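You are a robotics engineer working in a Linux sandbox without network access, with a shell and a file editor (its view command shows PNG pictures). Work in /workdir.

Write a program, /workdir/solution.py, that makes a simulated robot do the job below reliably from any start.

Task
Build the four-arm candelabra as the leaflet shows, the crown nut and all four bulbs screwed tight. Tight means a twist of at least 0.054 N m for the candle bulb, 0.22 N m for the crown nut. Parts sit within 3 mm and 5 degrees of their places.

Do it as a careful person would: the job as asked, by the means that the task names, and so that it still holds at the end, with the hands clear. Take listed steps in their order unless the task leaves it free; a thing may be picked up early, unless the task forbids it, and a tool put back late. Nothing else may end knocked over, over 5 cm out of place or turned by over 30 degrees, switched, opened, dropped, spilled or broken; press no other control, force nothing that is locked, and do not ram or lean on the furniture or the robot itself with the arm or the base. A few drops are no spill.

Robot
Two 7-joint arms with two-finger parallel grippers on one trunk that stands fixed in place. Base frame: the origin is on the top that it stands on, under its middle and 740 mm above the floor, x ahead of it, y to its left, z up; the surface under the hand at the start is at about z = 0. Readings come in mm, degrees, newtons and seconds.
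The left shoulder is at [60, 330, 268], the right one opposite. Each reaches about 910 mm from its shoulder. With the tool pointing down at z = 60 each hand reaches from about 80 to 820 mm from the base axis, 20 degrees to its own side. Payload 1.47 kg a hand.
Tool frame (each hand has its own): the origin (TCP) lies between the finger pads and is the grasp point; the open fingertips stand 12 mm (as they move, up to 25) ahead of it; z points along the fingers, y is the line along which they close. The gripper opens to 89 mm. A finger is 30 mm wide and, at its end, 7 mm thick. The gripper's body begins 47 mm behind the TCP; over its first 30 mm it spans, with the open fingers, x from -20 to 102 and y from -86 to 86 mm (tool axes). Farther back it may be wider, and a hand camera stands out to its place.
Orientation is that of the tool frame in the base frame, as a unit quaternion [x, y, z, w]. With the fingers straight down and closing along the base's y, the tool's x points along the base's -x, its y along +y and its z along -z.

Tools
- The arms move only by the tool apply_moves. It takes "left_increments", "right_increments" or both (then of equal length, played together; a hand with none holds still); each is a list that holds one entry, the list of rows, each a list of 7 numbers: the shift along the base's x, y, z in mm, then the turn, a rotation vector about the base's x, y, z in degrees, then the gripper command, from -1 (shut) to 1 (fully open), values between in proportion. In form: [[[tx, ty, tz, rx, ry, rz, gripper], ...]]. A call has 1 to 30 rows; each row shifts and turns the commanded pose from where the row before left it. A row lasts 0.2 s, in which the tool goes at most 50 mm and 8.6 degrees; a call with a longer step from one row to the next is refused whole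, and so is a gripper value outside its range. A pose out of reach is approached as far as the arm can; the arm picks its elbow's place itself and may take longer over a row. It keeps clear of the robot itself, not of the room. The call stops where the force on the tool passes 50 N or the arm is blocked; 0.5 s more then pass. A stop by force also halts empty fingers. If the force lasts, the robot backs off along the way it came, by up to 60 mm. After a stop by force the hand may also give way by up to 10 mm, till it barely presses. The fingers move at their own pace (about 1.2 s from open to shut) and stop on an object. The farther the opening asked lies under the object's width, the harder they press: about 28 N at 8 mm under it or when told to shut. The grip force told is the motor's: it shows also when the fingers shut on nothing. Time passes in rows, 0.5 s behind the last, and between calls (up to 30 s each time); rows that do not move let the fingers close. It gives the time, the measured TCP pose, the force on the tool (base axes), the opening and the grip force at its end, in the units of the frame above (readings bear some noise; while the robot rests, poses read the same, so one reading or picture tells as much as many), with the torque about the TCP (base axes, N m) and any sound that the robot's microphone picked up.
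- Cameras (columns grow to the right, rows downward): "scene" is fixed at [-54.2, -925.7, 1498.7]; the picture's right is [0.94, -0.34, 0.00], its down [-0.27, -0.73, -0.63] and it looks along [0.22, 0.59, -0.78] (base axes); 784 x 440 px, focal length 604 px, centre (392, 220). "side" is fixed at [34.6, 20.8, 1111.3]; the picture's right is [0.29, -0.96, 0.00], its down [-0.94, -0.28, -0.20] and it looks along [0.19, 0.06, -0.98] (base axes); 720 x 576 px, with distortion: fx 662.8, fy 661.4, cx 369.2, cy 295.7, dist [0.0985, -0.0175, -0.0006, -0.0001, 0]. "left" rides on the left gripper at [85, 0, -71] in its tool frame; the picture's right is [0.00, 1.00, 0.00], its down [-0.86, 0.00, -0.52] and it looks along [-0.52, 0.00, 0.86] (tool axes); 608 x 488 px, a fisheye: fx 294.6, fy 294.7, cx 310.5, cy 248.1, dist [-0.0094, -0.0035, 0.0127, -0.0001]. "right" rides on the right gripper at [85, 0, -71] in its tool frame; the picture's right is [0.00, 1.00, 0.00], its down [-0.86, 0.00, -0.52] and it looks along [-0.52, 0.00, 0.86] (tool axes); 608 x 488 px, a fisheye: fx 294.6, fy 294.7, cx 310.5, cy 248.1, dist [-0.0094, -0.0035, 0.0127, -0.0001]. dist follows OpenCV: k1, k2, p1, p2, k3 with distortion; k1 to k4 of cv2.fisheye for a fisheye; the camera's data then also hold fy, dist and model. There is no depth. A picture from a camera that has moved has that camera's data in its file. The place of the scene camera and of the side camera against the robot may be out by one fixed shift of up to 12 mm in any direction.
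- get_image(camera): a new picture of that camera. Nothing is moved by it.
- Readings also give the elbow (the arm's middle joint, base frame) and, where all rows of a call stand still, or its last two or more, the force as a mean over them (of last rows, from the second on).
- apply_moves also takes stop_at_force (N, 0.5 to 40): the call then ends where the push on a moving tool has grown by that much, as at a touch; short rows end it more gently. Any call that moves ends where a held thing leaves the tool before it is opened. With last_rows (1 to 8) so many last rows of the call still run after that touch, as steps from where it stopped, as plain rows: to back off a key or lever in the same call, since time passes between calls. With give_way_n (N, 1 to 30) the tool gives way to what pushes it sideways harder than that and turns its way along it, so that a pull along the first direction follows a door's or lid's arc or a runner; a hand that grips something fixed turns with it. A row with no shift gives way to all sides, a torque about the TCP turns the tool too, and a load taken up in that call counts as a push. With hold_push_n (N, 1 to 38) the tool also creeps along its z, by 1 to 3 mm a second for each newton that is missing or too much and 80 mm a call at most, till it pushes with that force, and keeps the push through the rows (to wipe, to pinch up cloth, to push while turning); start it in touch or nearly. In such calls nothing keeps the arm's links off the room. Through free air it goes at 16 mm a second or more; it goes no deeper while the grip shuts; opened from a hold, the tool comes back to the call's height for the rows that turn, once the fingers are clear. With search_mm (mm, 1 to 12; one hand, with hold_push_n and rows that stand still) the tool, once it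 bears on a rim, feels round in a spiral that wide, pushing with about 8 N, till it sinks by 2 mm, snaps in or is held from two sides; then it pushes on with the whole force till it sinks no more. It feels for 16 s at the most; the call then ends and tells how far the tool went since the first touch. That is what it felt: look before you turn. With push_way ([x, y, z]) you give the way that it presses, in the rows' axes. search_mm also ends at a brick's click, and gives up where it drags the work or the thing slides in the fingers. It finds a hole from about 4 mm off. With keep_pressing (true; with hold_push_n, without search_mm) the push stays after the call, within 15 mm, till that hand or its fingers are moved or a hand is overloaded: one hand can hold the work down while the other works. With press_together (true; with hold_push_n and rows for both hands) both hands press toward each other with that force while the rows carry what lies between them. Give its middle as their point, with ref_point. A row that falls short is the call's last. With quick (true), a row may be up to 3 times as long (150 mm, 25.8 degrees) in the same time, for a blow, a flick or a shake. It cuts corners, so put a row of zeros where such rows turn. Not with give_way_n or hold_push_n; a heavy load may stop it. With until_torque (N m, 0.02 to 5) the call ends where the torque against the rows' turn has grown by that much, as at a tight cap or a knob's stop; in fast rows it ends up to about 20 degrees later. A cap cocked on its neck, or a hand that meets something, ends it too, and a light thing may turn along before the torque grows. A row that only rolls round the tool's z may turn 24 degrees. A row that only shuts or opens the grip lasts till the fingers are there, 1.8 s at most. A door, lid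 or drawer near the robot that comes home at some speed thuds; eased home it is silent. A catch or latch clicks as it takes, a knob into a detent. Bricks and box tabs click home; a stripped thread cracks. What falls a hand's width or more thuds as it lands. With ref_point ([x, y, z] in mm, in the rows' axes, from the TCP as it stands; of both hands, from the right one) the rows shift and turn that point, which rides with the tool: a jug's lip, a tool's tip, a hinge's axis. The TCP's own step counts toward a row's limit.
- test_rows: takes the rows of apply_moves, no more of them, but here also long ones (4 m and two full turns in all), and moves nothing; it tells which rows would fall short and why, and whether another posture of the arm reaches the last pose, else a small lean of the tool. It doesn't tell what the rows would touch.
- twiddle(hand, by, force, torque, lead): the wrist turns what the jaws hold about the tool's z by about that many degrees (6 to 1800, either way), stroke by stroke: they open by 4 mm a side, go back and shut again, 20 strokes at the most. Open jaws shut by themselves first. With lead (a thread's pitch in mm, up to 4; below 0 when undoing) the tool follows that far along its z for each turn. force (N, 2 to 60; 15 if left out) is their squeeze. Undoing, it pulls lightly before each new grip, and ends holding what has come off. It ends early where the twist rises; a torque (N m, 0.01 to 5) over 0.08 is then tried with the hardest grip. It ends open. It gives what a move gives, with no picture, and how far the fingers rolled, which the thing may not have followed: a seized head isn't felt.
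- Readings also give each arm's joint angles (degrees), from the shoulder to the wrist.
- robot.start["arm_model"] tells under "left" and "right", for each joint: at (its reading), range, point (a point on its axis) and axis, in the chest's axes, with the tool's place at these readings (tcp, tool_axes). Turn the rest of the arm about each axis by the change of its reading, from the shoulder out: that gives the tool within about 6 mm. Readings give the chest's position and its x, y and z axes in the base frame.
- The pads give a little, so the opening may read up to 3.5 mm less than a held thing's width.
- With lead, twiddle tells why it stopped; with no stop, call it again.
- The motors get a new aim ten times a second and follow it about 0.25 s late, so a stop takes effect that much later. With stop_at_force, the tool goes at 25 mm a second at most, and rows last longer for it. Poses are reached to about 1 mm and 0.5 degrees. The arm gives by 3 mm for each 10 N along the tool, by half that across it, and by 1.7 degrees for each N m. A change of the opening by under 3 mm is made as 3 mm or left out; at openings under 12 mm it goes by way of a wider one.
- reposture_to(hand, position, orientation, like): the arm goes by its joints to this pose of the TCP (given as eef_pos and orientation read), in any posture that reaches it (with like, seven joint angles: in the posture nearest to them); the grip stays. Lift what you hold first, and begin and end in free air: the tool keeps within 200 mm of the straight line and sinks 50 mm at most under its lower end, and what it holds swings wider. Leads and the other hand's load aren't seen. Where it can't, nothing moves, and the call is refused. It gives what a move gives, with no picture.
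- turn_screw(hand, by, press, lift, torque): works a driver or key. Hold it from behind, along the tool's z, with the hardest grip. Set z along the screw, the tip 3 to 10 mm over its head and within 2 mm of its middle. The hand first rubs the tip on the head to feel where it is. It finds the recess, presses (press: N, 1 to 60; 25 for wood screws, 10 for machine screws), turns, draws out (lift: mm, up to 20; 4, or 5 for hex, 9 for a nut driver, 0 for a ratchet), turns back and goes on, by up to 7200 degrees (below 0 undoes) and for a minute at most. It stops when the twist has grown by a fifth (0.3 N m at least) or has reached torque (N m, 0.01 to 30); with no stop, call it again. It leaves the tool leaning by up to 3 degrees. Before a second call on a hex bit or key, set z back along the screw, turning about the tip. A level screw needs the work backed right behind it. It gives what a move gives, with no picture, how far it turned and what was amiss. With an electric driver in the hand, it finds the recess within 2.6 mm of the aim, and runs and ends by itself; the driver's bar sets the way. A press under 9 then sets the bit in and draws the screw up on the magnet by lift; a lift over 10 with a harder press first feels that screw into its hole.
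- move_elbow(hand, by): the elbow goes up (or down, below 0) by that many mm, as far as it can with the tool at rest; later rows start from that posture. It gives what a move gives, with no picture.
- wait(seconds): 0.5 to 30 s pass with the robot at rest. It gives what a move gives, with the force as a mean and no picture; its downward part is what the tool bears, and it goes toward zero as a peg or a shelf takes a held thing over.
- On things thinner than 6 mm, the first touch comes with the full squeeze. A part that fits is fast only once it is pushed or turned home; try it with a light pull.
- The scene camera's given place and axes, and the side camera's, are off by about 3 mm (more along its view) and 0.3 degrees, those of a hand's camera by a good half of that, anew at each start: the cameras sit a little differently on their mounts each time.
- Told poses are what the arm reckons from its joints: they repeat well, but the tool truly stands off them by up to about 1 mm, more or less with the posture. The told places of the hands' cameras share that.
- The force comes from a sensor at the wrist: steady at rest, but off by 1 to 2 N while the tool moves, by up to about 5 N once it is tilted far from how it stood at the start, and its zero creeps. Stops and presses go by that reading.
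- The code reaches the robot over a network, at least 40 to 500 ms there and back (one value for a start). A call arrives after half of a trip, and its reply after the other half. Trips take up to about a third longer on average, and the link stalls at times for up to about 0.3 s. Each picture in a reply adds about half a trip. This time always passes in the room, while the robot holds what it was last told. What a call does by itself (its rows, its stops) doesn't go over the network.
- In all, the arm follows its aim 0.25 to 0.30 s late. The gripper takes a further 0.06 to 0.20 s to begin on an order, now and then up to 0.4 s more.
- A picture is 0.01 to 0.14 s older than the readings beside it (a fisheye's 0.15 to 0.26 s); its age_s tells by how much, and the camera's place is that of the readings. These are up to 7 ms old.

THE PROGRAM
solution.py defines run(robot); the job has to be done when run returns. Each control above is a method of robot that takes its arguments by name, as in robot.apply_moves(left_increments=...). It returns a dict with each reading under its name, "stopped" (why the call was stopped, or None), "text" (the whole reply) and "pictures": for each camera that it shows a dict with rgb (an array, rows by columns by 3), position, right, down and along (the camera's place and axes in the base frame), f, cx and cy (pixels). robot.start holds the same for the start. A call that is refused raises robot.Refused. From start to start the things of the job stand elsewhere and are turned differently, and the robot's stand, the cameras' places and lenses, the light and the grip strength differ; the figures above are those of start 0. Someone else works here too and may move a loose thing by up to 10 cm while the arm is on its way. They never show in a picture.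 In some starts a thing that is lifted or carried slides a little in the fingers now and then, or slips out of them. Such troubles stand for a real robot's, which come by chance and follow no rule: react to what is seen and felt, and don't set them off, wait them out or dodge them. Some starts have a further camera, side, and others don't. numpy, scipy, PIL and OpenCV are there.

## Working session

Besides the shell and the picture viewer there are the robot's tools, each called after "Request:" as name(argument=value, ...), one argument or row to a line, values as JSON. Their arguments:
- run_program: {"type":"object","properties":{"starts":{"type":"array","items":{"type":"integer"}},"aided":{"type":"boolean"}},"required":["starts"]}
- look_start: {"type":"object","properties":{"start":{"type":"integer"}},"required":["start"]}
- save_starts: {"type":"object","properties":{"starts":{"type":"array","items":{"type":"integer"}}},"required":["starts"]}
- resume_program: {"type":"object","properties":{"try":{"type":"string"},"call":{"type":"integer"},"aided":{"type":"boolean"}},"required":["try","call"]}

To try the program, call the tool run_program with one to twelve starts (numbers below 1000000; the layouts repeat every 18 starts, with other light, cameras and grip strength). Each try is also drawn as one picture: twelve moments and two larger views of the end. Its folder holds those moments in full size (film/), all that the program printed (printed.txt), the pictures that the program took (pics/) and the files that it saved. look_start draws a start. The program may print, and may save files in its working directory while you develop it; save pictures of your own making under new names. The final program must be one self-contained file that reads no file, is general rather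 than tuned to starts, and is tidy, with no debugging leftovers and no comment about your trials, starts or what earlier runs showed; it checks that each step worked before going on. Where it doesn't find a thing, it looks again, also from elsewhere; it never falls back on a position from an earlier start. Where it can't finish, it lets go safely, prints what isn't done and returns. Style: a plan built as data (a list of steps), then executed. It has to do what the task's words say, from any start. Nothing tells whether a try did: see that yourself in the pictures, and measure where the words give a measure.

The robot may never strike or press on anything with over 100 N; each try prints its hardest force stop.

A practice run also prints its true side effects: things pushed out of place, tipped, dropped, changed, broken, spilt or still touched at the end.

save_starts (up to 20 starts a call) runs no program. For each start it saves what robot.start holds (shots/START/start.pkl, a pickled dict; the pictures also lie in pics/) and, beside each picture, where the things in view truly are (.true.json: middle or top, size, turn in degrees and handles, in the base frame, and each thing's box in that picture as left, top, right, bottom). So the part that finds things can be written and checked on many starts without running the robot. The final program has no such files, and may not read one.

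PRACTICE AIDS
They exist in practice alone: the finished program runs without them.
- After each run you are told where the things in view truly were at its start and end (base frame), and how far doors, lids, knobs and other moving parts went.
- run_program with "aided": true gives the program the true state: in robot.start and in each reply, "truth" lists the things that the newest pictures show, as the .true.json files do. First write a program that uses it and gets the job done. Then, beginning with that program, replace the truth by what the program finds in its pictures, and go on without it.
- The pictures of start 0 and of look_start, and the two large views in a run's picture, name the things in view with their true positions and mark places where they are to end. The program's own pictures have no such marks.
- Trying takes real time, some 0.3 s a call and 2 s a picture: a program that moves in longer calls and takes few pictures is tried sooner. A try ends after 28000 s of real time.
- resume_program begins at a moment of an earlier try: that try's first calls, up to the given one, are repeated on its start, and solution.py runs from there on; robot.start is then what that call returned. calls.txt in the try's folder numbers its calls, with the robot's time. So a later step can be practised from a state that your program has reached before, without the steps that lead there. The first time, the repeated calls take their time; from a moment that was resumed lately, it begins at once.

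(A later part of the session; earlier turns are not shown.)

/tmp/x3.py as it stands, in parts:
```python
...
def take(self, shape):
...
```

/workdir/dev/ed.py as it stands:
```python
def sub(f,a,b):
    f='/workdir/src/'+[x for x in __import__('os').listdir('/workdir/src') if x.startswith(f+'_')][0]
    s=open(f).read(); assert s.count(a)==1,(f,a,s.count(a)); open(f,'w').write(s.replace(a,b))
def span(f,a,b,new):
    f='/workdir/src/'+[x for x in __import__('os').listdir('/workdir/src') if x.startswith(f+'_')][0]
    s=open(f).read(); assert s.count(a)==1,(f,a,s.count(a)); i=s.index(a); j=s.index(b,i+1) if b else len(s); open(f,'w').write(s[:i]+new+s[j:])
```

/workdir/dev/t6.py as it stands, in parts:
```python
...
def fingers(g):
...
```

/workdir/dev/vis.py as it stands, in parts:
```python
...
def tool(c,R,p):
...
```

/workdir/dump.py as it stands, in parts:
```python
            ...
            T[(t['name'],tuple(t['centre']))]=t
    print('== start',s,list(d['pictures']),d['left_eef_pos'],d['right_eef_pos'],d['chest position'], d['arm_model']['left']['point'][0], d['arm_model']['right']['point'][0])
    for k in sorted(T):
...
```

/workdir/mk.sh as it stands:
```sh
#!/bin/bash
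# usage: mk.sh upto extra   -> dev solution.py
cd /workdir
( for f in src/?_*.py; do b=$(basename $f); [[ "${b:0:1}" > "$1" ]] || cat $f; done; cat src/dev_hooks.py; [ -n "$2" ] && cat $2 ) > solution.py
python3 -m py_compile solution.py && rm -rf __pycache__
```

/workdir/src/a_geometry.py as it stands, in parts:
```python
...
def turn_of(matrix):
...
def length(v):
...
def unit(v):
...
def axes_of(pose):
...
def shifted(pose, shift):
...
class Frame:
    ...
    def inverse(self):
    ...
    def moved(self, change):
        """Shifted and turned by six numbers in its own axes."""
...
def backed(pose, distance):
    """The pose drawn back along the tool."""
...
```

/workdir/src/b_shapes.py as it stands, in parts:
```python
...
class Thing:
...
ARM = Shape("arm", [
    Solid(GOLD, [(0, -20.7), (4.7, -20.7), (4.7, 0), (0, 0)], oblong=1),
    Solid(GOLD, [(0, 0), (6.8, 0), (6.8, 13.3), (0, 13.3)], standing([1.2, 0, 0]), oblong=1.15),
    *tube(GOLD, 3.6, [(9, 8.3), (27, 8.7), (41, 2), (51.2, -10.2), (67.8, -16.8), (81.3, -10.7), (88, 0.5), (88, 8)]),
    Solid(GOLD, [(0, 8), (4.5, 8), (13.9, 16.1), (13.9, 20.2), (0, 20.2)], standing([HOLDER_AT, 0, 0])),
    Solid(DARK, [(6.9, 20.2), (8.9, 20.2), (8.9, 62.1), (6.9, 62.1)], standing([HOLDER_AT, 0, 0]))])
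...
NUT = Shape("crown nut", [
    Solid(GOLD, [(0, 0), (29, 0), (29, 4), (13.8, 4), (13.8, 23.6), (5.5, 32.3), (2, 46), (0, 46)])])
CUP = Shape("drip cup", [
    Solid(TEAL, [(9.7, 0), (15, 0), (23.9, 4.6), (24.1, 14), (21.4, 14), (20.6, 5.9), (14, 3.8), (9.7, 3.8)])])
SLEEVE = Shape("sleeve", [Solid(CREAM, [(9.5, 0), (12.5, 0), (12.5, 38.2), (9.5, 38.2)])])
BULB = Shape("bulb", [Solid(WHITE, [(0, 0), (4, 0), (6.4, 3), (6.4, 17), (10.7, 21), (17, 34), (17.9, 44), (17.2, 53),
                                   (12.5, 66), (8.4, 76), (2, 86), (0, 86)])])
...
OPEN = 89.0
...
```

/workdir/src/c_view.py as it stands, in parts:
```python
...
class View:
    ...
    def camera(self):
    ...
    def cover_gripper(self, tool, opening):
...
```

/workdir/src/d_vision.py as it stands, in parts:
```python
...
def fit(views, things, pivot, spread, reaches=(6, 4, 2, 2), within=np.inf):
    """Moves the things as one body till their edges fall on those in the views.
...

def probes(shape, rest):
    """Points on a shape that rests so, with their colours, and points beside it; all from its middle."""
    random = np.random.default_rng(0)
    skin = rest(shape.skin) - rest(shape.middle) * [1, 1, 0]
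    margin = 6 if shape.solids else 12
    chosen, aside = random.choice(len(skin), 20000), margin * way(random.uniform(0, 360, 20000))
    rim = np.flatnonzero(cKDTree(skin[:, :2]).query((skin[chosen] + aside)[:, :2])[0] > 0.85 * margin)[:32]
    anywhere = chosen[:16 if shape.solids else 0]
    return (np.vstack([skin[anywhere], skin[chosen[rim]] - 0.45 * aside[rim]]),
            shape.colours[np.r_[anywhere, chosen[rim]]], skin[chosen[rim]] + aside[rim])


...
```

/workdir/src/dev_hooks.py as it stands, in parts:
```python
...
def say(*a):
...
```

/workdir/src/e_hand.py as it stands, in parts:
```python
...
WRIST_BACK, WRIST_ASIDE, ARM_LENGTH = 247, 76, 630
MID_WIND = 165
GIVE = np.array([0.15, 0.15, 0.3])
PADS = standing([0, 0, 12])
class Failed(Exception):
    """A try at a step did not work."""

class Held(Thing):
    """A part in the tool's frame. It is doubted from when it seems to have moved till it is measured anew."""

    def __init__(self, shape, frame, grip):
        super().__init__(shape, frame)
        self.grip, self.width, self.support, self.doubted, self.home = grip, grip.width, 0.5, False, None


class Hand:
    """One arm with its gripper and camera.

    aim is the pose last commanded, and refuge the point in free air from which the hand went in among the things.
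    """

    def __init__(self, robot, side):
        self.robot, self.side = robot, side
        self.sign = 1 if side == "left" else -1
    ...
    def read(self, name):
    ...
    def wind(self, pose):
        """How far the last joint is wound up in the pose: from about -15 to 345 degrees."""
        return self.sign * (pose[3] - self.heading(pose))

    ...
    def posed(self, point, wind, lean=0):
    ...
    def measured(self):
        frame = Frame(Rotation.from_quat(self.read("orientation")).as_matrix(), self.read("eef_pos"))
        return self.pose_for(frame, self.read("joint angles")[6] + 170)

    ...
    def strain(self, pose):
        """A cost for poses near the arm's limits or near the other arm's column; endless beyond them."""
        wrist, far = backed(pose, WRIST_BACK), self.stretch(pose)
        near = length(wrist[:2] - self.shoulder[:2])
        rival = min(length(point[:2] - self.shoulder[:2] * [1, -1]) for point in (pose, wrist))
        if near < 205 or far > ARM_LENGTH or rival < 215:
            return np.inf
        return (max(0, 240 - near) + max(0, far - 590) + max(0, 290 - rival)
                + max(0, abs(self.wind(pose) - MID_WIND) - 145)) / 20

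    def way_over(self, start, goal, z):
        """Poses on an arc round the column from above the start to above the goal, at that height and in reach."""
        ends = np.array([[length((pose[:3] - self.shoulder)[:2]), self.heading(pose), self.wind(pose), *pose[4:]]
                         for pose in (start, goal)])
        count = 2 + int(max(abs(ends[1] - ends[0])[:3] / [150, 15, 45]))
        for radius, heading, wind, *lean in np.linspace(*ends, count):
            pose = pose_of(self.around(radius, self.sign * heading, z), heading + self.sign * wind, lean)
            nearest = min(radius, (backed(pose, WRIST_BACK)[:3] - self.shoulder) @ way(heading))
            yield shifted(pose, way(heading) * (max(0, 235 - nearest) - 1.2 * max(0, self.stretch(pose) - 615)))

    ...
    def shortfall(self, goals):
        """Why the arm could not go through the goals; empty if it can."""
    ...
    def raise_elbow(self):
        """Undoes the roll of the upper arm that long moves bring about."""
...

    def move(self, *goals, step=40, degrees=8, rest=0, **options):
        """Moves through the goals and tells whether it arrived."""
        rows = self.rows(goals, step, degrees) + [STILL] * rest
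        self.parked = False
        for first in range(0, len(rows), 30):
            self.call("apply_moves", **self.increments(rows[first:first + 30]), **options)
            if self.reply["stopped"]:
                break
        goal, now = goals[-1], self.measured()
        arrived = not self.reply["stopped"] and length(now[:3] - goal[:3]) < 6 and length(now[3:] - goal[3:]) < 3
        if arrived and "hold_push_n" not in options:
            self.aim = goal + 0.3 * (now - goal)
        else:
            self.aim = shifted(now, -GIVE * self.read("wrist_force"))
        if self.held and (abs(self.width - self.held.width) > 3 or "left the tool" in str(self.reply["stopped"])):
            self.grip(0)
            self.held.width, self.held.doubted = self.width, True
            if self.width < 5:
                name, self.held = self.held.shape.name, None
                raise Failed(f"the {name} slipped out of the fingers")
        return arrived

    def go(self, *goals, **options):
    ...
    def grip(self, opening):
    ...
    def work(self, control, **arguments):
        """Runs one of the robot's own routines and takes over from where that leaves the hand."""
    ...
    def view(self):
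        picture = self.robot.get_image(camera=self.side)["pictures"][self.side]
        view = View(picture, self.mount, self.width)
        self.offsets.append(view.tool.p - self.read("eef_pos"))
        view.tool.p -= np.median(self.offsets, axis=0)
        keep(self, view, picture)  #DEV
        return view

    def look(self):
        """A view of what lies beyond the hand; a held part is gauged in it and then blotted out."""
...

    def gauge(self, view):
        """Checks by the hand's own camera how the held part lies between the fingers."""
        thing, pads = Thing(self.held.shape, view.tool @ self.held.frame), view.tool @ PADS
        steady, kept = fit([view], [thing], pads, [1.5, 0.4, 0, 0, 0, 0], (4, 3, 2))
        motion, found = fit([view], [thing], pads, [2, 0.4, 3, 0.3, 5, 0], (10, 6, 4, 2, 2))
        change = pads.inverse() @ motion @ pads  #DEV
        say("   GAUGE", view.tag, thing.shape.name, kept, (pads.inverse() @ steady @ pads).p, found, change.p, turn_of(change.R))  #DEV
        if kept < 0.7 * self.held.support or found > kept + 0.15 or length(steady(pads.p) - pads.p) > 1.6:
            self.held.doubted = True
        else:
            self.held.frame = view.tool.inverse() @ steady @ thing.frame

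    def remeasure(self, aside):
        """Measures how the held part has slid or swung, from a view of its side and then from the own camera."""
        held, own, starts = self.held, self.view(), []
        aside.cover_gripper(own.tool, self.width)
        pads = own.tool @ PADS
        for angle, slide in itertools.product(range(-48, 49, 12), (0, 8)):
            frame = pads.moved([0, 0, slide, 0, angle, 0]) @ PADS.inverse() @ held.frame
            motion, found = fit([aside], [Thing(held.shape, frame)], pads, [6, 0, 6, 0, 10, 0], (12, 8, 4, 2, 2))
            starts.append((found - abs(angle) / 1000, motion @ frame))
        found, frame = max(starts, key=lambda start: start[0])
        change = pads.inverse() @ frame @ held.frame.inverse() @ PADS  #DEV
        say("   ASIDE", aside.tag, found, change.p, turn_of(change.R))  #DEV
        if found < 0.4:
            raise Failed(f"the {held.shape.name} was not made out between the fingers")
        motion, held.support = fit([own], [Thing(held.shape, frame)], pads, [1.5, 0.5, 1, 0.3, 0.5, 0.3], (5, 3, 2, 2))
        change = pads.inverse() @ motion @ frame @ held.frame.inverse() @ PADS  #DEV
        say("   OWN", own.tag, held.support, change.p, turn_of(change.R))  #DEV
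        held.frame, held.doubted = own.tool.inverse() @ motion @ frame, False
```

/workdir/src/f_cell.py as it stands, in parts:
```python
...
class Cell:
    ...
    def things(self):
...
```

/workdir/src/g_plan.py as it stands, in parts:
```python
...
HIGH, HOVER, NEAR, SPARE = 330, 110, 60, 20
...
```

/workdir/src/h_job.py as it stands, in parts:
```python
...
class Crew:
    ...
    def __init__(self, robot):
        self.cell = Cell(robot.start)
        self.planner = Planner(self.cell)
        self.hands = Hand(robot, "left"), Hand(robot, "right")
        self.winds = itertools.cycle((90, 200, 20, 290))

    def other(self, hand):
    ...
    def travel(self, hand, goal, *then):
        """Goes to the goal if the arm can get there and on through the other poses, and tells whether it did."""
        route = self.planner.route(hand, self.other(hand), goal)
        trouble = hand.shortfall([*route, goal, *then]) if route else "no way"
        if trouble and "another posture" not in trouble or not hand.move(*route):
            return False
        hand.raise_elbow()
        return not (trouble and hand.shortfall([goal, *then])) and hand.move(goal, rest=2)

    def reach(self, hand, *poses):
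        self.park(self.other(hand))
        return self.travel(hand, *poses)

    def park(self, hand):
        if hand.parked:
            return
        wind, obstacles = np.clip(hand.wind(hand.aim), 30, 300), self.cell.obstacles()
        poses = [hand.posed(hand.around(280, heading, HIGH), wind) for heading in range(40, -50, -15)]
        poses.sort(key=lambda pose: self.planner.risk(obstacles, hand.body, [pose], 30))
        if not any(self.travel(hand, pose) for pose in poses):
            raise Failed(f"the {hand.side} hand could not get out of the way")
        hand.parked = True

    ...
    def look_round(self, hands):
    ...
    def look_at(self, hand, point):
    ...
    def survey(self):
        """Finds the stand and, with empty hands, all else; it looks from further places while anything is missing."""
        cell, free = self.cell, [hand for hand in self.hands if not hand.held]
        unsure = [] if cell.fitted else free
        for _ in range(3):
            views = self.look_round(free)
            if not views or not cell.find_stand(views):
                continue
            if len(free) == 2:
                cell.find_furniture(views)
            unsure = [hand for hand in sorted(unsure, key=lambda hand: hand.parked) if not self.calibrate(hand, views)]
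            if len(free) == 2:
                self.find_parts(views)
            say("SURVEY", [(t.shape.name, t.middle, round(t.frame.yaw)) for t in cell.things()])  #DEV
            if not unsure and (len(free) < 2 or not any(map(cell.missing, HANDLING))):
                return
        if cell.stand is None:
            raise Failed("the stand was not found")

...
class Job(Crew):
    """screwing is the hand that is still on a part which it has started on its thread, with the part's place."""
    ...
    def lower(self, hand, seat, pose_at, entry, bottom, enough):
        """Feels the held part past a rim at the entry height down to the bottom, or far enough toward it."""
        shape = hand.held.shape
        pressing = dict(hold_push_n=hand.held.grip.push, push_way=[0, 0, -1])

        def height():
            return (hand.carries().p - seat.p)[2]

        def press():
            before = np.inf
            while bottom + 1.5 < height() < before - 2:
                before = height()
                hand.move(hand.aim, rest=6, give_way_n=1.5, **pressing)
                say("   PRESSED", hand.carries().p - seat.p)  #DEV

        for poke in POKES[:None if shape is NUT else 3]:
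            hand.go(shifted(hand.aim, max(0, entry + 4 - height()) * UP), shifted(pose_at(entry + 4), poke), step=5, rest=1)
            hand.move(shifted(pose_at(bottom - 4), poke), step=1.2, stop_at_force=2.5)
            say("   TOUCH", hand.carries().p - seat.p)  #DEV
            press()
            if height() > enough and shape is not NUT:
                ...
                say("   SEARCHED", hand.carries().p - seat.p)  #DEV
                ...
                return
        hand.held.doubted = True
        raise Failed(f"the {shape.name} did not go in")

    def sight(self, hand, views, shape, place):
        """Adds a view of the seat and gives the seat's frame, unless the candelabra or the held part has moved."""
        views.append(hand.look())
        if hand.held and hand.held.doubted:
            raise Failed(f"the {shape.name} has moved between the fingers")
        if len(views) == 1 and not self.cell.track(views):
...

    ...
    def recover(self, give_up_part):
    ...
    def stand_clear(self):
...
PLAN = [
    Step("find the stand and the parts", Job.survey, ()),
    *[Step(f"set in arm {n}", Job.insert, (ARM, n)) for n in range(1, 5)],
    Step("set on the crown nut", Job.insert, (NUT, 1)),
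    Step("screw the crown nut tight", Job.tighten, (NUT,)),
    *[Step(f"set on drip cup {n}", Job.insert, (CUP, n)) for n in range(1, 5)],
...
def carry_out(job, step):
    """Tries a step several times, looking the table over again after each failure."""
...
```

```bash
cd /workdir/dev; python3 - <<'E'
from ed import *
sub('e','MID_WIND = 165','MID_WIND = 180')
sub('e','from about -15 to 345 degrees','from about 0 to 360 degrees')
sub('e','self.read("joint angles")[6] + 170)','self.read("joint angles")[6] + MID_WIND)')
span('e','        return (max(0, 240 - near)','    def way_over','''        return ((max(0, 240 - near) + max(0, far - 590) + max(0, 290 - rival)) / 20
                + max(0, abs(self.wind(pose) - MID_WIND) - 145) / 7)

''')
span('e','        for _ in range(3):\n            if abs(self.read("joint angles")[2])','    def move(','''        if abs(self.read("joint angles")[2]) > 22:
            heading = self.heading(backed(self.aim, WRIST_BACK))
            with contextlib.suppress(Failed):
                self.work("reposture_to", position=self.aim[:3].tolist(),
                          orientation=Rotation.from_matrix(axes_of(self.aim)).as_quat().tolist(),
                          like=[-self.sign * heading, -15, 0, 130, 0, 70, self.wind(self.aim) - MID_WIND])

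''')
sub('e','''            self.held.width, self.held.doubted = self.width, True
''','''            self.held.width = self.width
''')
span('e','class Held(Thing):','class Hand:','''class Held(Thing):
    """A part in the tool's frame. It is doubted while the hand's own camera cannot tell how it lies."""

    def __init__(self, shape, frame, grip):
        super().__init__(shape, frame)
        self.grip, self.width, self.doubted, self.home = grip, grip.width, False, None


''')
span('e','    def gauge(self, view):','','''    def gauge(self, view):
        """Follows by the hand's own camera how the held part lies between the fingers."""
        held, pads = self.held, view.tool @ PADS
        thing = Thing(held.shape, view.tool @ held.frame)
        motion, kept = fit([view], [thing], pads, [1.5, 0.4, 0, 0.6, 0, 0], (4, 3, 2))
        frame, found = motion @ thing.frame, kept
        change = pads.inverse() @ motion @ pads  #DEV
        say("   GAUGE", view.tag, thing.shape.name, kept, change.p, turn_of(change.R))  #DEV
        if kept < 0.68:
            slid, found = fit_slid(view, thing, pads, (0, -8, 8, -18, 18, -30, 30), [2, 0.4, 3, 0.6, 5, 0])
            if found > kept + 0.1 or length(motion(pads.p) - pads.p) > 1.6:
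                frame, held.doubted = slid, held.doubted or held.shape is ARM
                change = pads.inverse() @ slid @ thing.frame.inverse() @ pads  #DEV
                say("   SLID", found, change.p, turn_of(change.R))  #DEV
        if found < 0.4:
            held.doubted = True
        else:
            held.frame = view.tool.inverse() @ frame

    def remeasure(self, aside):
        """Measures how the held part has slid or swung, from a view of its side and then from the own camera."""
        held, own = self.held, self.view()
        aside.cover_gripper(own.tool, self.width)
        thing, pads = Thing(held.shape, own.tool @ held.frame), own.tool @ PADS
        frame, found = fit_slid(aside, thing, pads, range(-60, 61, 12), [6, 0, 6, 0, 10, 0])
        change = pads.inverse() @ frame @ held.frame.inverse() @ PADS  #DEV
        say("   ASIDE", aside.tag, found, change.p, turn_of(change.R))  #DEV
        if found < 0.4:
            raise Failed(f"the {held.shape.name} was not made out between the fingers")
        motion, found = fit([own], [Thing(held.shape, frame)], pads, [1.5, 0.5, 1, 0.6, 0.5, 0.3], (5, 3, 2, 2))
        change = pads.inverse() @ motion @ frame @ held.frame.inverse() @ PADS  #DEV
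        say("   OWN", own.tag, found, change.p, turn_of(change.R))  #DEV
        held.frame, held.doubted = own.tool.inverse() @ motion @ frame, False
''')
sub('d','def probes(shape, rest):','''def fit_slid(view, thing, pads, angles, spread):
    """Fits a part that may have slid along the fingers and swung between their pads: its frame and the share found."""
    fits = []
    for angle, slide in itertools.product(angles, (0, 7)):
        frame = pads.moved([0, 0, slide, 0, angle, 0]) @ pads.inverse() @ thing.frame
        motion, found = fit([view], [Thing(thing.shape, frame)], pads, spread, (10, 6, 4, 2, 2))
        fits.append((motion @ frame, found - (abs(angle) + slide) / 1000))
    return max(fits, key=lambda entry: entry[1])


def probes(shape, rest):''')
span('h','        route = self.planner.route(hand, self.other(hand), goal)','    def reach(','''        hand.raise_elbow()
        route = self.planner.route(hand, self.other(hand), goal)
        trouble = hand.shortfall([*route, goal, *then]) if route else "no way"
        if trouble and "another posture" not in trouble:
            return False
        for leg in np.array_split(route, len(route) // 4):
            if not hand.move(*leg):
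                return False
            hand.raise_elbow()
        return not hand.shortfall([goal, *then]) and hand.move(goal, rest=2)

''')
sub('h','np.clip(hand.wind(hand.aim), 30, 300)','np.clip(hand.wind(hand.aim), 45, 315)')
sub('h','(90, 200, 20, 290)','(90, 200, 35, 290)')
sub('h','''        hand.held.doubted = True
        raise Failed(f"the {shape.name} did not go in")''','''        hand.held.doubted = shape is ARM
        raise Failed(f"the {shape.name} did not go in")''')
sub('h','''        """Adds a view of the seat and gives the seat's frame, unless the candelabra or the held part has moved."""
        views.append(hand.look())
        if hand.held and hand.held.doubted:
''','''        """Adds a view of the seat and gives the seat's frame, unless the candelabra or the held part has moved far."""
        before = hand.held and hand.held.frame.axis
        views.append(hand.look())
        if hand.held and (hand.held.doubted or length(hand.held.frame.axis - before) > 0.15):
''')
E
grep -n "support" ../src/*.py; sed -n '/def travel/,/def reach/p' ../src/h_job.py
```

```text
    def travel(self, hand, goal, *then):
        """Goes to the goal if the arm can get there and on through the other poses, and tells whether it did."""
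        hand.raise_elbow()
        route = self.planner.route(hand, self.other(hand), goal)
        trouble = hand.shortfall([*route, goal, *then]) if route else "no way"
        if trouble and "another posture" not in trouble:
            return False
        for leg in np.array_split(route, len(route) // 4):
            if not hand.move(*leg):
                return False
            hand.raise_elbow()
        return not hand.shortfall([goal, *then]) and hand.move(goal, rest=2)

    def reach(self, hand, *poses):
```

```bash
cd /workdir/dev; python3 - <<'E'
from ed import *
sub('e','frame, held.doubted = slid, held.doubted or held.shape is ARM','frame, held.doubted = slid, True')
sub('e','''        if found < 0.4:
            held.doubted = True
        else:
            held.frame = view.tool.inverse() @ frame
''','''        held.doubted = found < 0.4 or held.doubted and held.shape is ARM
        if found >= 0.4:
            held.frame = view.tool.inverse() @ frame
''')
E
cat > /tmp/x5.py <<'E'
def dump(job,name,**more):
    c=job.cell
    pickle.dump(dict(things=[(t.shape.name,t.frame.R,t.frame.p) for t in [*c.furniture.values(),*c.loose]],stand=(c.stand.R,c.stand.p),fitted={(s.name,p):v for (s,p),v in c.fitted.items()},**more),open(name,'wb'))
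def run(robot):
    job=Job(robot); rg=np.random.default_rng(int(abs(robot.start['right_eef_pos'][0])*10))
    carry_out(job,PLAN[0]); carry_out(job,PLAN[1])
    for k,shape in enumerate([ARM,ARM,NUT,CUP,CUP,SLEEVE,SLEEVE,BULB,BULB]):
        try:
            hand=job.take(shape); p=hand.aim.copy()
            if k%2==0:
                goal=p+[*rg.uniform(-12,12,2),-HOVER+35,0,0,rg.choice([0,20])]
                hand.go(goal); hand.held=None; hand.grip(OPEN); hand.go(p)
            else:
                t=np.r_[(p[:2]+job.cell.stand.p[:2])/2,240]; goal=hand.posed(t,180,rg.choice([0,20]))
                job.reach(hand,goal); hand.held=None; hand.opening=OPEN; hand.move(shifted(goal,100*unit((job.cell.stand.p-t)*[1,1,0])),step=25,rest=3)
            print('dropped',shape.name,k%2,goal.round(),hand.reply.get('sound'),hand.reply['text'][-100:].replace('\n',' '))
        except Failed as e: print('F',e); job.recover(True)
    n0=len(SHOTS); T={}
    old=robot.get_image
    def get(**k):
        r=old(**k)
        for t in r.get('truth',[]) if isinstance(r.get('truth',[]),list) else r['truth']['things']: T[tuple(t['centre'])]=t
        return r
    class Rb:
        def __getattr__(s,n): return get if n=='get_image' else getattr(robot,n)
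    for h in job.hands: h.robot=Rb()
    job.look_round(job.hands); n1=len(SHOTS); job.look_round(job.hands); n2=len(SHOTS)
    known=[t.middle for t in job.cell.things()]; C=[]
    for t in list(T.values()):
        c=np.array(t['centre'])
        if t['name'].split()[-1] in ('arm','cup','sleeve','bulb','nut') and min(length(c-m) for m in known)>10 and c[2]>-20:
            a=len(SHOTS); h=min(job.hands,key=lambda h:abs(length((c-h.shoulder)[:2])-350))
            try: job.look_at(h,c*[1,1,0])
            except Failed as e: print(e)
            C.append((t,a,len(SHOTS))); print(t,a,len(SHOTS))
    dump(job,'cell.pkl',rounds=(n0,n1,n2),close=C,truth=list(T.values()))
    job.stand_clear()
E
cd ..; ./mk.sh z /tmp/x5.py; python3 - <<'E'
import json,glob
print(open(glob.glob('/workdir/shots/0/pics/*left.true.json')[0]).read()[:700])
E
grep -l truth runs/*/printed.txt dev/*.py | head
```

```text
{"time_s": 0.0, "things": [{"name": "candelabra stand", "centre": [327.0, 80.0, 55.0], "size": [144.0, 144.0, 110.0], "yaw": -72.0, "tilt": 0, "foot_top_z": [0.0, 110.0], "box": [134, 45, 253, 164]}, {"name": "candelabra arm", "centre": [408.0, 494.0, 54.0], "size": [109.0, 28.0, 84.0], "yaw": 169.0, "tilt": 2, "foot_top_z": [10.0, 99.0], "box": [472, 134, 541, 217]}, {"name": "enamel drip cup", "centre": [209.0, 514.0, 7.0], "size": [46.0, 49.0, 14.0], "yaw": -101.0, "tilt": 0, "foot_top_z": [0.0, 14.0], "box": [489, 17, 535, 66]}, {"name": "candle sleeve", "centre": [470.0, 32.0, 19.0], "size": [26.0, 26.0, 38.0], "yaw": -80.0, "tilt": 0, "foot_top_z": [0.0, 38.0], "box": [160, 194, 186, 2
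runs/003_start0/printed.txt
runs/004_start0/printed.txt
dev/base.py
dev/exp14.py
dev/hand0.py
```

Request:
run_program(
  starts=[0,2,5,13],
  aided=true,
)

```text
start 0: the program ran to its end; ended at 921 s after 699 calls; force stops 0; side effects: none; picture: runs/027_start0/film.png
truly, at the start (base frame, mm): candelabra stand middle [327.0, 80.0, 55.0], turned -72.0 degrees; candelabra arm middle [408.0, 494.0, 54.0], turned 169.0 degrees; enamel drip cup middle [209.0, 514.0, 7.0], turned -101.0 degrees; candle sleeve middle [470.0, 32.0, 19.0], turned -80.0 degrees; candelabra arm middle [396.0, 435.0, 54.0], turned 169.0 degrees; enamel drip cup middle [153.0, 408.0, 7.0], turned -115.0 degrees; candle sleeve middle [340.0, -88.0, 19.0], turned -114.0 degrees; candelabra arm middle [385.0, 377.0, 54.0], turned 169.0 degrees; enamel drip cup middle [140.0, 229.0, 7.0], turned -115.0 degrees; candle sleeve middle [331.0, -194.0, 19.0], turned -91.0 degrees; candelabra arm middle [373.0, 318.0, 54.0], turned 169.0 degrees; enamel drip cup middle [315.0, 218.0, 7.0], turned -85.0 degrees; candle sleeve middle [239.0, -206.0, 19.0], turned -80.0 degrees; candle bulb middle [448.0, -119.0, 51.0], turned 79.0 degrees; candle bulb middle [437.0, -178.0, 51.0], turned 79.0 degrees; candle bulb middle [426.0, -237.0, 51.0], turned 79.0 degrees
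truly, at the end (base frame, mm): candelabra stand middle [327.0, 80.0, 55.0], turned -72.0 degrees; candelabra arm middle [381.0, 195.0, 11.0], turned -173.0 degrees; enamel drip cup middle [190.0, 514.0, 7.0], turned -137.0 degrees; candle sleeve middle [481.0, -11.0, 13.0], turned 50.0 degrees; candelabra arm middle [396.0, 436.0, 55.0], turned 168.0 degrees; enamel drip cup middle [153.0, 408.0, 7.0], turned -115.0 degrees; candle sleeve middle [369.0, -179.0, 13.0], turned 137.0 degrees; candelabra arm middle [400.0, 413.0, 43.0], turned -160.0 degrees; enamel drip cup middle [140.0, 229.0, 7.0], turned -115.0 degrees; candle sleeve middle [331.0, -194.0, 19.0], turned -91.0 degrees; candelabra arm middle [306.0, 145.0, 103.0], turned 108.0 degrees; enamel drip cup middle [309.0, 225.0, 7.0], turned -114.0 degrees; candle sleeve middle [239.0, -206.0, 19.0], turned -80.0 degrees; candle bulb middle [453.0, 25.0, 17.0], turned -4.0 degrees; candle bulb middle [459.0, -138.0, 41.0], turned 151.0 degrees; candle bulb middle [426.0, -237.0, 51.0], turned 79.0 degrees
dropped arm 0 [428. 374. 124. 169.   0.  22.] None ] chest position: [0.0, -0.0, 267.9] chest axes: [[1.0, 0.0, 0.0], [0.0, 1.0, 0.0], [0.0, 0.0, 1.0]]
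dropped arm 1 [385. 284. 240. 172.   0.   0.] None tion: [0.0, -0.0, 267.9] chest axes: [[1.0, 0.0, 0.0], [0.0, 1.0, 0.0], [0.0, 0.0, 1.0]] heard: thud
dropped crown nut 0 [260. -91.  74.   0.  -0.  -0.] None ] chest position: [0.0, -0.0, 267.9] chest axes: [[1.0, 0.0, 0.0], [0.0, 1.0, 0.0], [0.0, 0.0, 1.0]]
F the drip cup is not where it was
dropped drip cup 0 [197. 521.  68. 105.  -0.  20.] None ] chest position: [0.0, -0.0, 267.9] chest axes: [[1.0, 0.0, 0.0], [0.0, 1.0, 0.0], [0.0, 0.0, 1.0]]
dropped sleeve 1 [399.  56. 240. 141.   0.  20.] None tion: [0.0, -0.0, 267.9] chest axes: [[1.0, 0.0, 0.0], [0.0, 1.0, 0.0], [0.0, 0.0, 1.0]] heard: thud
dropped sleeve 0 [340. -83.  85.  -1.  -0.  20.] None ] chest position: [0.0, -0.0, 267.9] chest axes: [[1.0, 0.0, 0.0], [0.0, 1.0, 0.0], [0.0, 0.0, 1.0]]
dropped bulb 1 [388. -19. 240. 133.   0.   0.] None tion: [0.0, -0.0, 267.9] chest axes: [[1.0, 0.0, 0.0], [0.0, 1.0, 0.0], [0.0, 0.0, 1.0]] heard: thud
dropped bulb 0 [ 425. -174.  129.   60.   -0.   19.] None ] chest position: [0.0, -0.0, 267.9] chest axes: [[1.0, 0.0, 0.0], [0.0, 1.0, 0.0], [0.0, 0.0, 1.0]]
{'name': 'candelabra arm', 'centre': [381.0, 195.0, 11.0], 'size': [109.0, 28.0, 84.0], 'yaw': -173.0, 'tilt': 89, 'foot_top_z': [-7.0, 29.0]} 75 80
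{'name': 'enamel drip cup', 'centre': [190.0, 514.0, 7.0], 'size': [46.0, 49.0, 14.0], 'yaw': -137.0, 'tilt': 0, 'foot_top_z': [0.0, 14.0]} 80 83
{'name': 'candle sleeve', 'centre': [481.0, -11.0, 13.0], 'size': [26.0, 26.0, 38.0], 'yaw': 50.0, 'tilt': 90, 'foot_top_z': [-5.0, 30.0]} 83 87
{'name': 'candle sleeve', 'centre': [369.0, -179.0, 13.0], 'size': [26.0, 26.0, 38.0], 'yaw': 137.0, 'tilt': 90, 'foot_top_z': [-5.0, 31.0]} 87 92
{'name': 'candelabra arm', 'centre': [400.0, 413.0, 43.0], 'size': [109.0, 28.0, 84.0], 'yaw': -160.0, 'tilt': 64, 'foot_top_z': [-11.0, 98.0]} 92 97
{'name': 'enamel drip cup', 'centre': [309.0, 225.0, 7.0], 'size': [46.0, 49.0, 14.0], 'yaw': -114.0, 'tilt': 0, 'foot_top_z': [0.0, 14.0]} 97 101
{'name': 'candle bulb', 'centre': [453.0, 25.0, 17.0], 'size': [35.0, 35.0, 86.0], 'yaw': -4.0, 'tilt': 93, 'foot_top_z': [-8.0, 43.0]} 101 106
{'name': 'candle bulb', 'centre': [459.0, -138.0, 41.0], 'size': [35.0, 35.0, 86.0], 'yaw': 151.0, 'tilt': 93, 'foot_top_z': [15.0, 68.0]} 106 111

start 2: the program ran to its end; ended at 1016 s after 738 calls; force stops 0; side effects: none; picture: runs/027_start2/film.png
truly, at the start (base frame, mm): candelabra stand middle [313.0, 23.0, 55.0], turned -74.0 degrees; candelabra arm middle [405.0, 363.0, 54.0], turned -178.0 degrees; enamel drip cup middle [164.0, 290.0, 7.0], turned -73.0 degrees; candle sleeve middle [360.0, -142.0, 19.0], turned -84.0 degrees; candelabra arm middle [408.0, 303.0, 54.0], turned -178.0 degrees; enamel drip cup middle [127.0, 205.0, 7.0], turned -118.0 degrees; candle sleeve middle [322.0, -260.0, 19.0], turned -73.0 degrees; candelabra arm middle [410.0, 244.0, 54.0], turned -178.0 degrees; enamel drip cup middle [281.0, 253.0, 7.0], turned -81.0 degrees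; candle sleeve middle [343.0, -189.0, 19.0], turned -97.0 degrees; candelabra arm middle [413.0, 184.0, 54.0], turned -178.0 degrees; enamel drip cup middle [234.0, 182.0, 7.0], turned -86.0 degrees; candle sleeve middle [304.0, -410.0, 19.0], turned -94.0 degrees; candle bulb middle [467.0, -127.0, 51.0], turned 86.0 degrees; candle bulb middle [463.0, -187.0, 51.0], turned 86.0 degrees; candle bulb middle [458.0, -247.0, 51.0], turned 86.0 degrees
truly, at the end (base frame, mm): candelabra stand middle [313.0, 23.0, 55.0], turned -74.0 degrees; candelabra arm middle [405.0, 363.0, 54.0], turned -178.0 degrees; enamel drip cup middle [164.0, 290.0, 7.0], turned -73.0 degrees; candle sleeve middle [354.0, -102.0, 13.0], turned 69.0 degrees; candelabra arm middle [337.0, 170.0, 11.0], turned 151.0 degrees; enamel drip cup middle [127.0, 205.0, 7.0], turned -118.0 degrees; candle sleeve middle [322.0, -260.0, 19.0], turned -73.0 degrees; candelabra arm middle [395.0, 202.0, 31.0], turned 141.0 degrees; enamel drip cup middle [256.0, 286.0, 7.0], turned -58.0 degrees; candle sleeve middle [346.0, -161.0, 13.0], turned -18.0 degrees; candelabra arm middle [380.0, 42.0, 103.0], turned 16.0 degrees; enamel drip cup middle [212.0, 14.0, 7.0], turned -115.0 degrees; candle sleeve middle [304.0, -410.0, 19.0], turned -94.0 degrees; candle bulb middle [429.0, -18.0, 17.0], turned 117.0 degrees; candle bulb middle [510.0, -196.0, 17.0], turned 12.0 degrees; candle bulb middle [458.0, -247.0, 51.0], turned 86.0 degrees
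, 0.0], [0.0, 1.0, 0.0], [0.0, 0.0, 1.0]] head pan, tilt: [-3.5, 63.0]
dropped arm 1 [378. 163. 240. 152.   0.  20.] None t axes: [[1.0, 0.0, 0.0], [0.0, 1.0, 0.0], [0.0, 0.0, 1.0]] head pan, tilt: [-3.5, 63.0] heard: thud
dropped crown nut 0 [ 207. -232.   73. -148.   -0.    5.] None  chest axes: [[1.0, 0.0001, 0.0], [-0.0001, 1.0, 0.0], [0.0, 0.0, 1.0]] head pan, tilt: [-3.5, 63.0]
dropped drip cup 1 [274. 102. 240. 133.   0.  20.] None t axes: [[1.0, 0.0, 0.0], [0.0, 1.0, 0.0], [0.0, 0.0, 1.0]] head pan, tilt: [-3.5, 63.0] heard: thud
dropped drip cup 0 [277. 252.  68. 195.  -0.   0.] None  268.0] chest axes: [[1.0, 0.0, 0.0], [0.0, 1.0, 0.0], [0.0, 0.0, 1.0]] head pan, tilt: [-3.5, 63.0]
dropped sleeve 1 [337. -60. 240. 125.   0.  20.] None t axes: [[1.0, 0.0, 0.0], [0.0, 1.0, 0.0], [0.0, 0.0, 1.0]] head pan, tilt: [-3.5, 63.0] heard: thud
dropped sleeve 0 [ 337. -190.   85.   -0.    0.    0.] None  268.0] chest axes: [[1.0, 0.0, 0.0], [0.0, 1.0, 0.0], [0.0, 0.0, 1.0]] head pan, tilt: [-3.5, 63.0]
dropped bulb 1 [390. -52. 240. 131.   0.   0.] None t axes: [[1.0, 0.0, 0.0], [0.0, 1.0, 0.0], [0.0, 0.0, 1.0]] head pan, tilt: [-3.5, 63.0] heard: thud
dropped bulb 0 [ 473. -190.  129.  -75.   -0.   20.] None  268.0] chest axes: [[1.0, 0.0, 0.0], [0.0, 1.0, 0.0], [0.0, 0.0, 1.0]] head pan, tilt: [-3.5, 63.0]
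{'name': 'candle sleeve', 'centre': [354.0, -102.0, 13.0], 'size': [26.0, 26.0, 38.0], 'yaw': 69.0, 'tilt': 90, 'foot_top_z': [-4.0, 30.0]} 77 82
{'name': 'candelabra arm', 'centre': [337.0, 170.0, 11.0], 'size': [109.0, 28.0, 84.0], 'yaw': 151.0, 'tilt': 90, 'foot_top_z': [-7.0, 29.0]} 82 87
{'name': 'candelabra arm', 'centre': [395.0, 202.0, 31.0], 'size': [109.0, 28.0, 84.0], 'yaw': 141.0, 'tilt': 98, 'foot_top_z': [2.0, 60.0]} 87 92
{'name': 'enamel drip cup', 'centre': [256.0, 286.0, 7.0], 'size': [46.0, 49.0, 14.0], 'yaw': -58.0, 'tilt': 0, 'foot_top_z': [0.0, 14.0]} 92 94
{'name': 'candle sleeve', 'centre': [346.0, -161.0, 13.0], 'size': [26.0, 26.0, 38.0], 'yaw': -18.0, 'tilt': 90, 'foot_top_z': [-2.0, 29.0]} 94 99
{'name': 'enamel drip cup', 'centre': [212.0, 14.0, 7.0], 'size': [46.0, 49.0, 14.0], 'yaw': -115.0, 'tilt': 0, 'foot_top_z': [0.0, 14.0]} 99 104
{'name': 'candle bulb', 'centre': [429.0, -18.0, 17.0], 'size': [35.0, 35.0, 86.0], 'yaw': 117.0, 'tilt': 93, 'foot_top_z': [-2.0, 37.0]} 104 109
{'name': 'candle bulb', 'centre': [510.0, -196.0, 17.0], 'size': [35.0, 35.0, 86.0], 'yaw': 12.0, 'tilt': 93, 'foot_top_z': [-7.0, 42.0]} 109 113

start 5: the program ran to its end; ended at 937 s after 705 calls; force stops 0; side effects: none; picture: runs/027_start5/film.png
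truly, at the start (base frame, mm): candelabra stand middle [309.0, 9.0, 55.0], turned -30.0 degrees; candelabra arm middle [398.0, 414.0, 54.0], turned -175.0 degrees; enamel drip cup middle [177.0, 432.0, 7.0], turned -86.0 degrees; candle sleeve middle [323.0, -220.0, 19.0], turned -94.0 degrees; candelabra arm middle [404.0, 354.0, 54.0], turned -175.0 degrees; enamel drip cup middle [175.0, 278.0, 7.0], turned -80.0 degrees; candle sleeve middle [274.0, -275.0, 19.0], turned -73.0 degrees; candelabra arm middle [409.0, 295.0, 54.0], turned -175.0 degrees; enamel drip cup middle [323.0, 154.0, 7.0], turned -106.0 degrees; candle sleeve middle [236.0, -335.0, 19.0], turned -86.0 degrees; candelabra arm middle [415.0, 235.0, 54.0], turned -175.0 degrees; enamel drip cup middle [164.0, 130.0, 7.0], turned -102.0 degrees; candle sleeve middle [230.0, -406.0, 19.0], turned -53.0 degrees; candle bulb middle [465.0, -158.0, 51.0], turned 70.0 degrees; candle bulb middle [444.0, -214.0, 51.0], turned 70.0 degrees; candle bulb middle [423.0, -271.0, 51.0], turned 70.0 degrees
truly, at the end (base frame, mm): candelabra stand middle [309.0, 9.0, 55.0], turned -30.0 degrees; candelabra arm middle [324.0, 104.0, 15.0], turned 121.0 degrees; enamel drip cup middle [177.0, 432.0, 7.0], turned -86.0 degrees; candle sleeve middle [393.0, -128.0, 13.0], turned 20.0 degrees; candelabra arm middle [403.0, 354.0, 54.0], turned -175.0 degrees; enamel drip cup middle [175.0, 278.0, 7.0], turned -80.0 degrees; candle sleeve middle [319.0, -239.0, 13.0], turned -55.0 degrees; candelabra arm middle [403.0, 332.0, 34.0], turned -153.0 degrees; enamel drip cup middle [339.0, 134.0, 7.0], turned -112.0 degrees; candle sleeve middle [228.0, -336.0, 19.0], turned -86.0 degrees; candelabra arm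 middle [249.0, 43.0, 103.0], turned 150.0 degrees; enamel drip cup middle [171.0, 113.0, 7.0], turned -100.0 degrees; candle sleeve middle [230.0, -406.0, 19.0], turned -53.0 degrees; candle bulb middle [415.0, -55.0, 17.0], turned -155.0 degrees; candle bulb middle [444.0, -214.0, 51.0], turned 68.0 degrees; candle bulb middle [423.0, -271.0, 51.0], turned 69.0 degrees
dropped arm 0 [451. 297. 124. 185.   0.   2.] None ] chest position: [-0.1, 0.1, 268.2] chest axes: [[1.0, 0.0, 0.0], [0.0, 1.0, 0.0], [0.0, 0.0, 1.0]]
dropped arm 1 [371. 213. 240. 159.   0.   0.] None tion: [-0.1, 0.1, 268.2] chest axes: [[1.0, 0.0, 0.0], [0.0, 1.0, 0.0], [0.0, 0.0, 1.0]] heard: thud
dropped crown nut 0 [ 251. -168.   74. -281.    0.   20.] None ] chest position: [-0.1, 0.1, 268.2] chest axes: [[1.0, 0.0, 0.0], [0.0, 1.0, 0.0], [0.0, 0.0, 1.0]]
F the drip cup is not where it was
dropped drip cup 0 [173. 122.  68.  -0.  -0.   0.] None ] chest position: [-0.1, 0.1, 268.2] chest axes: [[1.0, 0.0, 0.0], [0.0, 1.0, 0.0], [0.0, 0.0, 1.0]]
dropped sleeve 1 [ 316. -106.  240. -139.    0.    0.] None tion: [-0.1, 0.1, 268.2] chest axes: [[1.0, 0.0, 0.0], [0.0, 1.0, 0.0], [0.0, 0.0, 1.0]] heard: thud
dropped sleeve 0 [ 275. -269.   85. -254.   -0.    0.] None ] chest position: [-0.1, 0.1, 268.2] chest axes: [[1.0, 0.0, 0.0], [0.0, 1.0, 0.0], [0.0, 0.0, 1.0]]
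dropped bulb 1 [ 387.  -75.  240. -142.    0.    0.] None tion: [-0.1, 0.1, 268.2] chest axes: [[1.0, 0.0, 0.0], [0.0, 1.0, 0.0], [0.0, 0.0, 1.0]] heard: thud
dropped bulb 0 [ 400. -323.  129. -285.    0.   20.] None ] chest position: [-0.1, 0.1, 268.2] chest axes: [[1.0, 0.0, 0.0], [0.0, 1.0, 0.0], [0.0, 0.0, 1.0]]
{'name': 'candelabra arm', 'centre': [324.0, 104.0, 15.0], 'size': [109.0, 28.0, 84.0], 'yaw': 121.0, 'tilt': 99, 'foot_top_z': [-6.0, 35.0]} 75 80
{'name': 'candle sleeve', 'centre': [393.0, -128.0, 13.0], 'size': [26.0, 26.0, 38.0], 'yaw': 20.0, 'tilt': 90, 'foot_top_z': [-3.0, 30.0]} 80 85
{'name': 'candle sleeve', 'centre': [319.0, -239.0, 13.0], 'size': [26.0, 26.0, 38.0], 'yaw': -55.0, 'tilt': 90, 'foot_top_z': [-3.0, 30.0]} 85 90
{'name': 'candelabra arm', 'centre': [403.0, 332.0, 34.0], 'size': [109.0, 28.0, 84.0], 'yaw': -153.0, 'tilt': 90, 'foot_top_z': [7.0, 60.0]} 90 95
{'name': 'enamel drip cup', 'centre': [339.0, 134.0, 7.0], 'size': [46.0, 49.0, 14.0], 'yaw': -112.0, 'tilt': 0, 'foot_top_z': [0.0, 14.0]} 95 100
{'name': 'enamel drip cup', 'centre': [171.0, 113.0, 7.0], 'size': [46.0, 49.0, 14.0], 'yaw': -100.0, 'tilt': 0, 'foot_top_z': [0.0, 14.0]} 100 101
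{'name': 'candle bulb', 'centre': [415.0, -55.0, 17.0], 'size': [35.0, 35.0, 86.0], 'yaw': -155.0, 'tilt': 93, 'foot_top_z': [-5.0, 40.0]} 101 106

start 13: the program ran to its end; ended at 874 s after 620 calls; force stops 0; side effects: none; picture: runs/027_start13/film.png
truly, at the start (base frame, mm): candelabra stand middle [255.0, 23.0, 55.0], turned -34.0 degrees; candelabra arm middle [326.0, 395.0, 54.0], turned -179.0 degrees; enamel drip cup middle [199.0, 462.0, 7.0], turned -94.0 degrees; candle sleeve middle [179.0, -146.0, 19.0], turned -63.0 degrees; candelabra arm middle [327.0, 335.0, 54.0], turned -179.0 degrees; enamel drip cup middle [175.0, 383.0, 7.0], turned -121.0 degrees; candle sleeve middle [265.0, -173.0, 19.0], turned -80.0 degrees; candelabra arm middle [328.0, 275.0, 54.0], turned -179.0 degrees; enamel drip cup middle [113.0, 209.0, 7.0], turned -78.0 degrees; candle sleeve middle [291.0, -275.0, 19.0], turned -110.0 degrees; candelabra arm middle [328.0, 215.0, 54.0], turned -179.0 degrees; enamel drip cup middle [188.0, 193.0, 7.0], turned -82.0 degrees; candle sleeve middle [192.0, -340.0, 19.0], turned -86.0 degrees; candle bulb middle [387.0, -151.0, 51.0], turned 95.0 degrees; candle bulb middle [393.0, -211.0, 51.0], turned 95.0 degrees; candle bulb middle [398.0, -271.0, 51.0], turned 95.0 degrees
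truly, at the end (base frame, mm): candelabra stand middle [255.0, 23.0, 55.0], turned -34.0 degrees; candelabra arm middle [325.0, 395.0, 54.0], turned -179.0 degrees; enamel drip cup middle [199.0, 462.0, 7.0], turned -94.0 degrees; candle sleeve middle [179.0, -146.0, 19.0], turned -64.0 degrees; candelabra arm middle [111.0, 158.0, 11.0], turned -47.0 degrees; enamel drip cup middle [175.0, 383.0, 7.0], turned -121.0 degrees; candle sleeve middle [461.0, -62.0, 13.0], turned -178.0 degrees; candelabra arm middle [321.0, 267.0, 56.0], turned -179.0 degrees; enamel drip cup middle [113.0, 209.0, 7.0], turned -78.0 degrees; candle sleeve middle [291.0, -275.0, 19.0], turned -110.0 degrees; candelabra arm middle [216.0, -34.0, 103.0], turned -124.0 degrees; enamel drip cup middle [171.0, 200.0, 7.0], turned -89.0 degrees; candle sleeve middle [192.0, -340.0, 19.0], turned -86.0 degrees; candle bulb middle [403.0, -92.0, 17.0], turned 37.0 degrees; candle bulb middle [393.0, -211.0, 51.0], turned 95.0 degrees; candle bulb middle [398.0, -271.0, 51.0], turned 95.0 degrees
dropped arm 0 [363. 267. 125. 181.   0.   2.] None  267.8] chest axes: [[1.0, 0.0, 0.0], [0.0, 1.0, 0.0], [0.0, 0.0, 1.0]] head pan, tilt: [14.2, 66.5]
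dropped arm 1 [309. 179. 240. 149.   0.  20.] None t axes: [[1.0, 0.0, 0.0], [0.0, 1.0, 0.0], [0.0, 0.0, 1.0]] head pan, tilt: [14.2, 66.5] heard: thud
dropped crown nut 0 [ 109. -150.   73.   46.   -0.   15.] None  267.8] chest axes: [[1.0, 0.0, 0.0], [0.0, 1.0, 0.0], [0.0, 0.0, 1.0]] head pan, tilt: [14.2, 66.5]
F the drip cup is not where it was
F the fingers met something on their way in
dropped sleeve 1 [ 260.  -75.  240. -128.    0.   20.] None t axes: [[1.0, 0.0, 0.0], [0.0, 1.0, 0.0], [0.0, 0.0, 1.0]] head pan, tilt: [14.2, 66.5] heard: thud
F the right hand was held up
dropped bulb 1 [ 321.  -64.  240. -135.    0.   20.] None  267.8] chest axes: [[1.0, 0.0, 0.0], [0.0, 1.0, 0.0], [0.0, 0.0, 1.0]] head pan, tilt: [14.2, 66.5]
dropped bulb 0 [ 413. -334.  129. -285.   -0.   20.] None  chest axes: [[1.0, -0.0001, 0.0], [0.0001, 1.0, 0.0], [0.0, 0.0, 1.0]] head pan, tilt: [14.2, 66.5]
{'name': 'candle sleeve', 'centre': [179.0, -146.0, 19.0], 'size': [26.0, 26.0, 38.0], 'yaw': -64.0, 'tilt': 0, 'foot_top_z': [0.0, 38.0]} 74 76
{'name': 'candelabra arm', 'centre': [111.0, 158.0, 11.0], 'size': [109.0, 28.0, 84.0], 'yaw': -47.0, 'tilt': 90, 'foot_top_z': [-7.0, 29.0]} 76 76
{'name': 'candle sleeve', 'centre': [461.0, -62.0, 13.0], 'size': [26.0, 26.0, 38.0], 'yaw': -178.0, 'tilt': 90, 'foot_top_z': [0.0, 26.0]} 76 80
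{'name': 'candelabra arm', 'centre': [321.0, 267.0, 56.0], 'size': [109.0, 28.0, 84.0], 'yaw': -179.0, 'tilt': 24, 'foot_top_z': [-5.0, 116.0]} 80 85
{'name': 'enamel drip cup', 'centre': [171.0, 200.0, 7.0], 'size': [46.0, 49.0, 14.0], 'yaw': -89.0, 'tilt': 0, 'foot_top_z': [0.0, 14.0]} 85 87
{'name': 'candle bulb', 'centre': [403.0, -92.0, 17.0], 'size': [35.0, 35.0, 86.0], 'yaw': 37.0, 'tilt': 93, 'foot_top_z': [-7.0, 41.0]} 87 92
```

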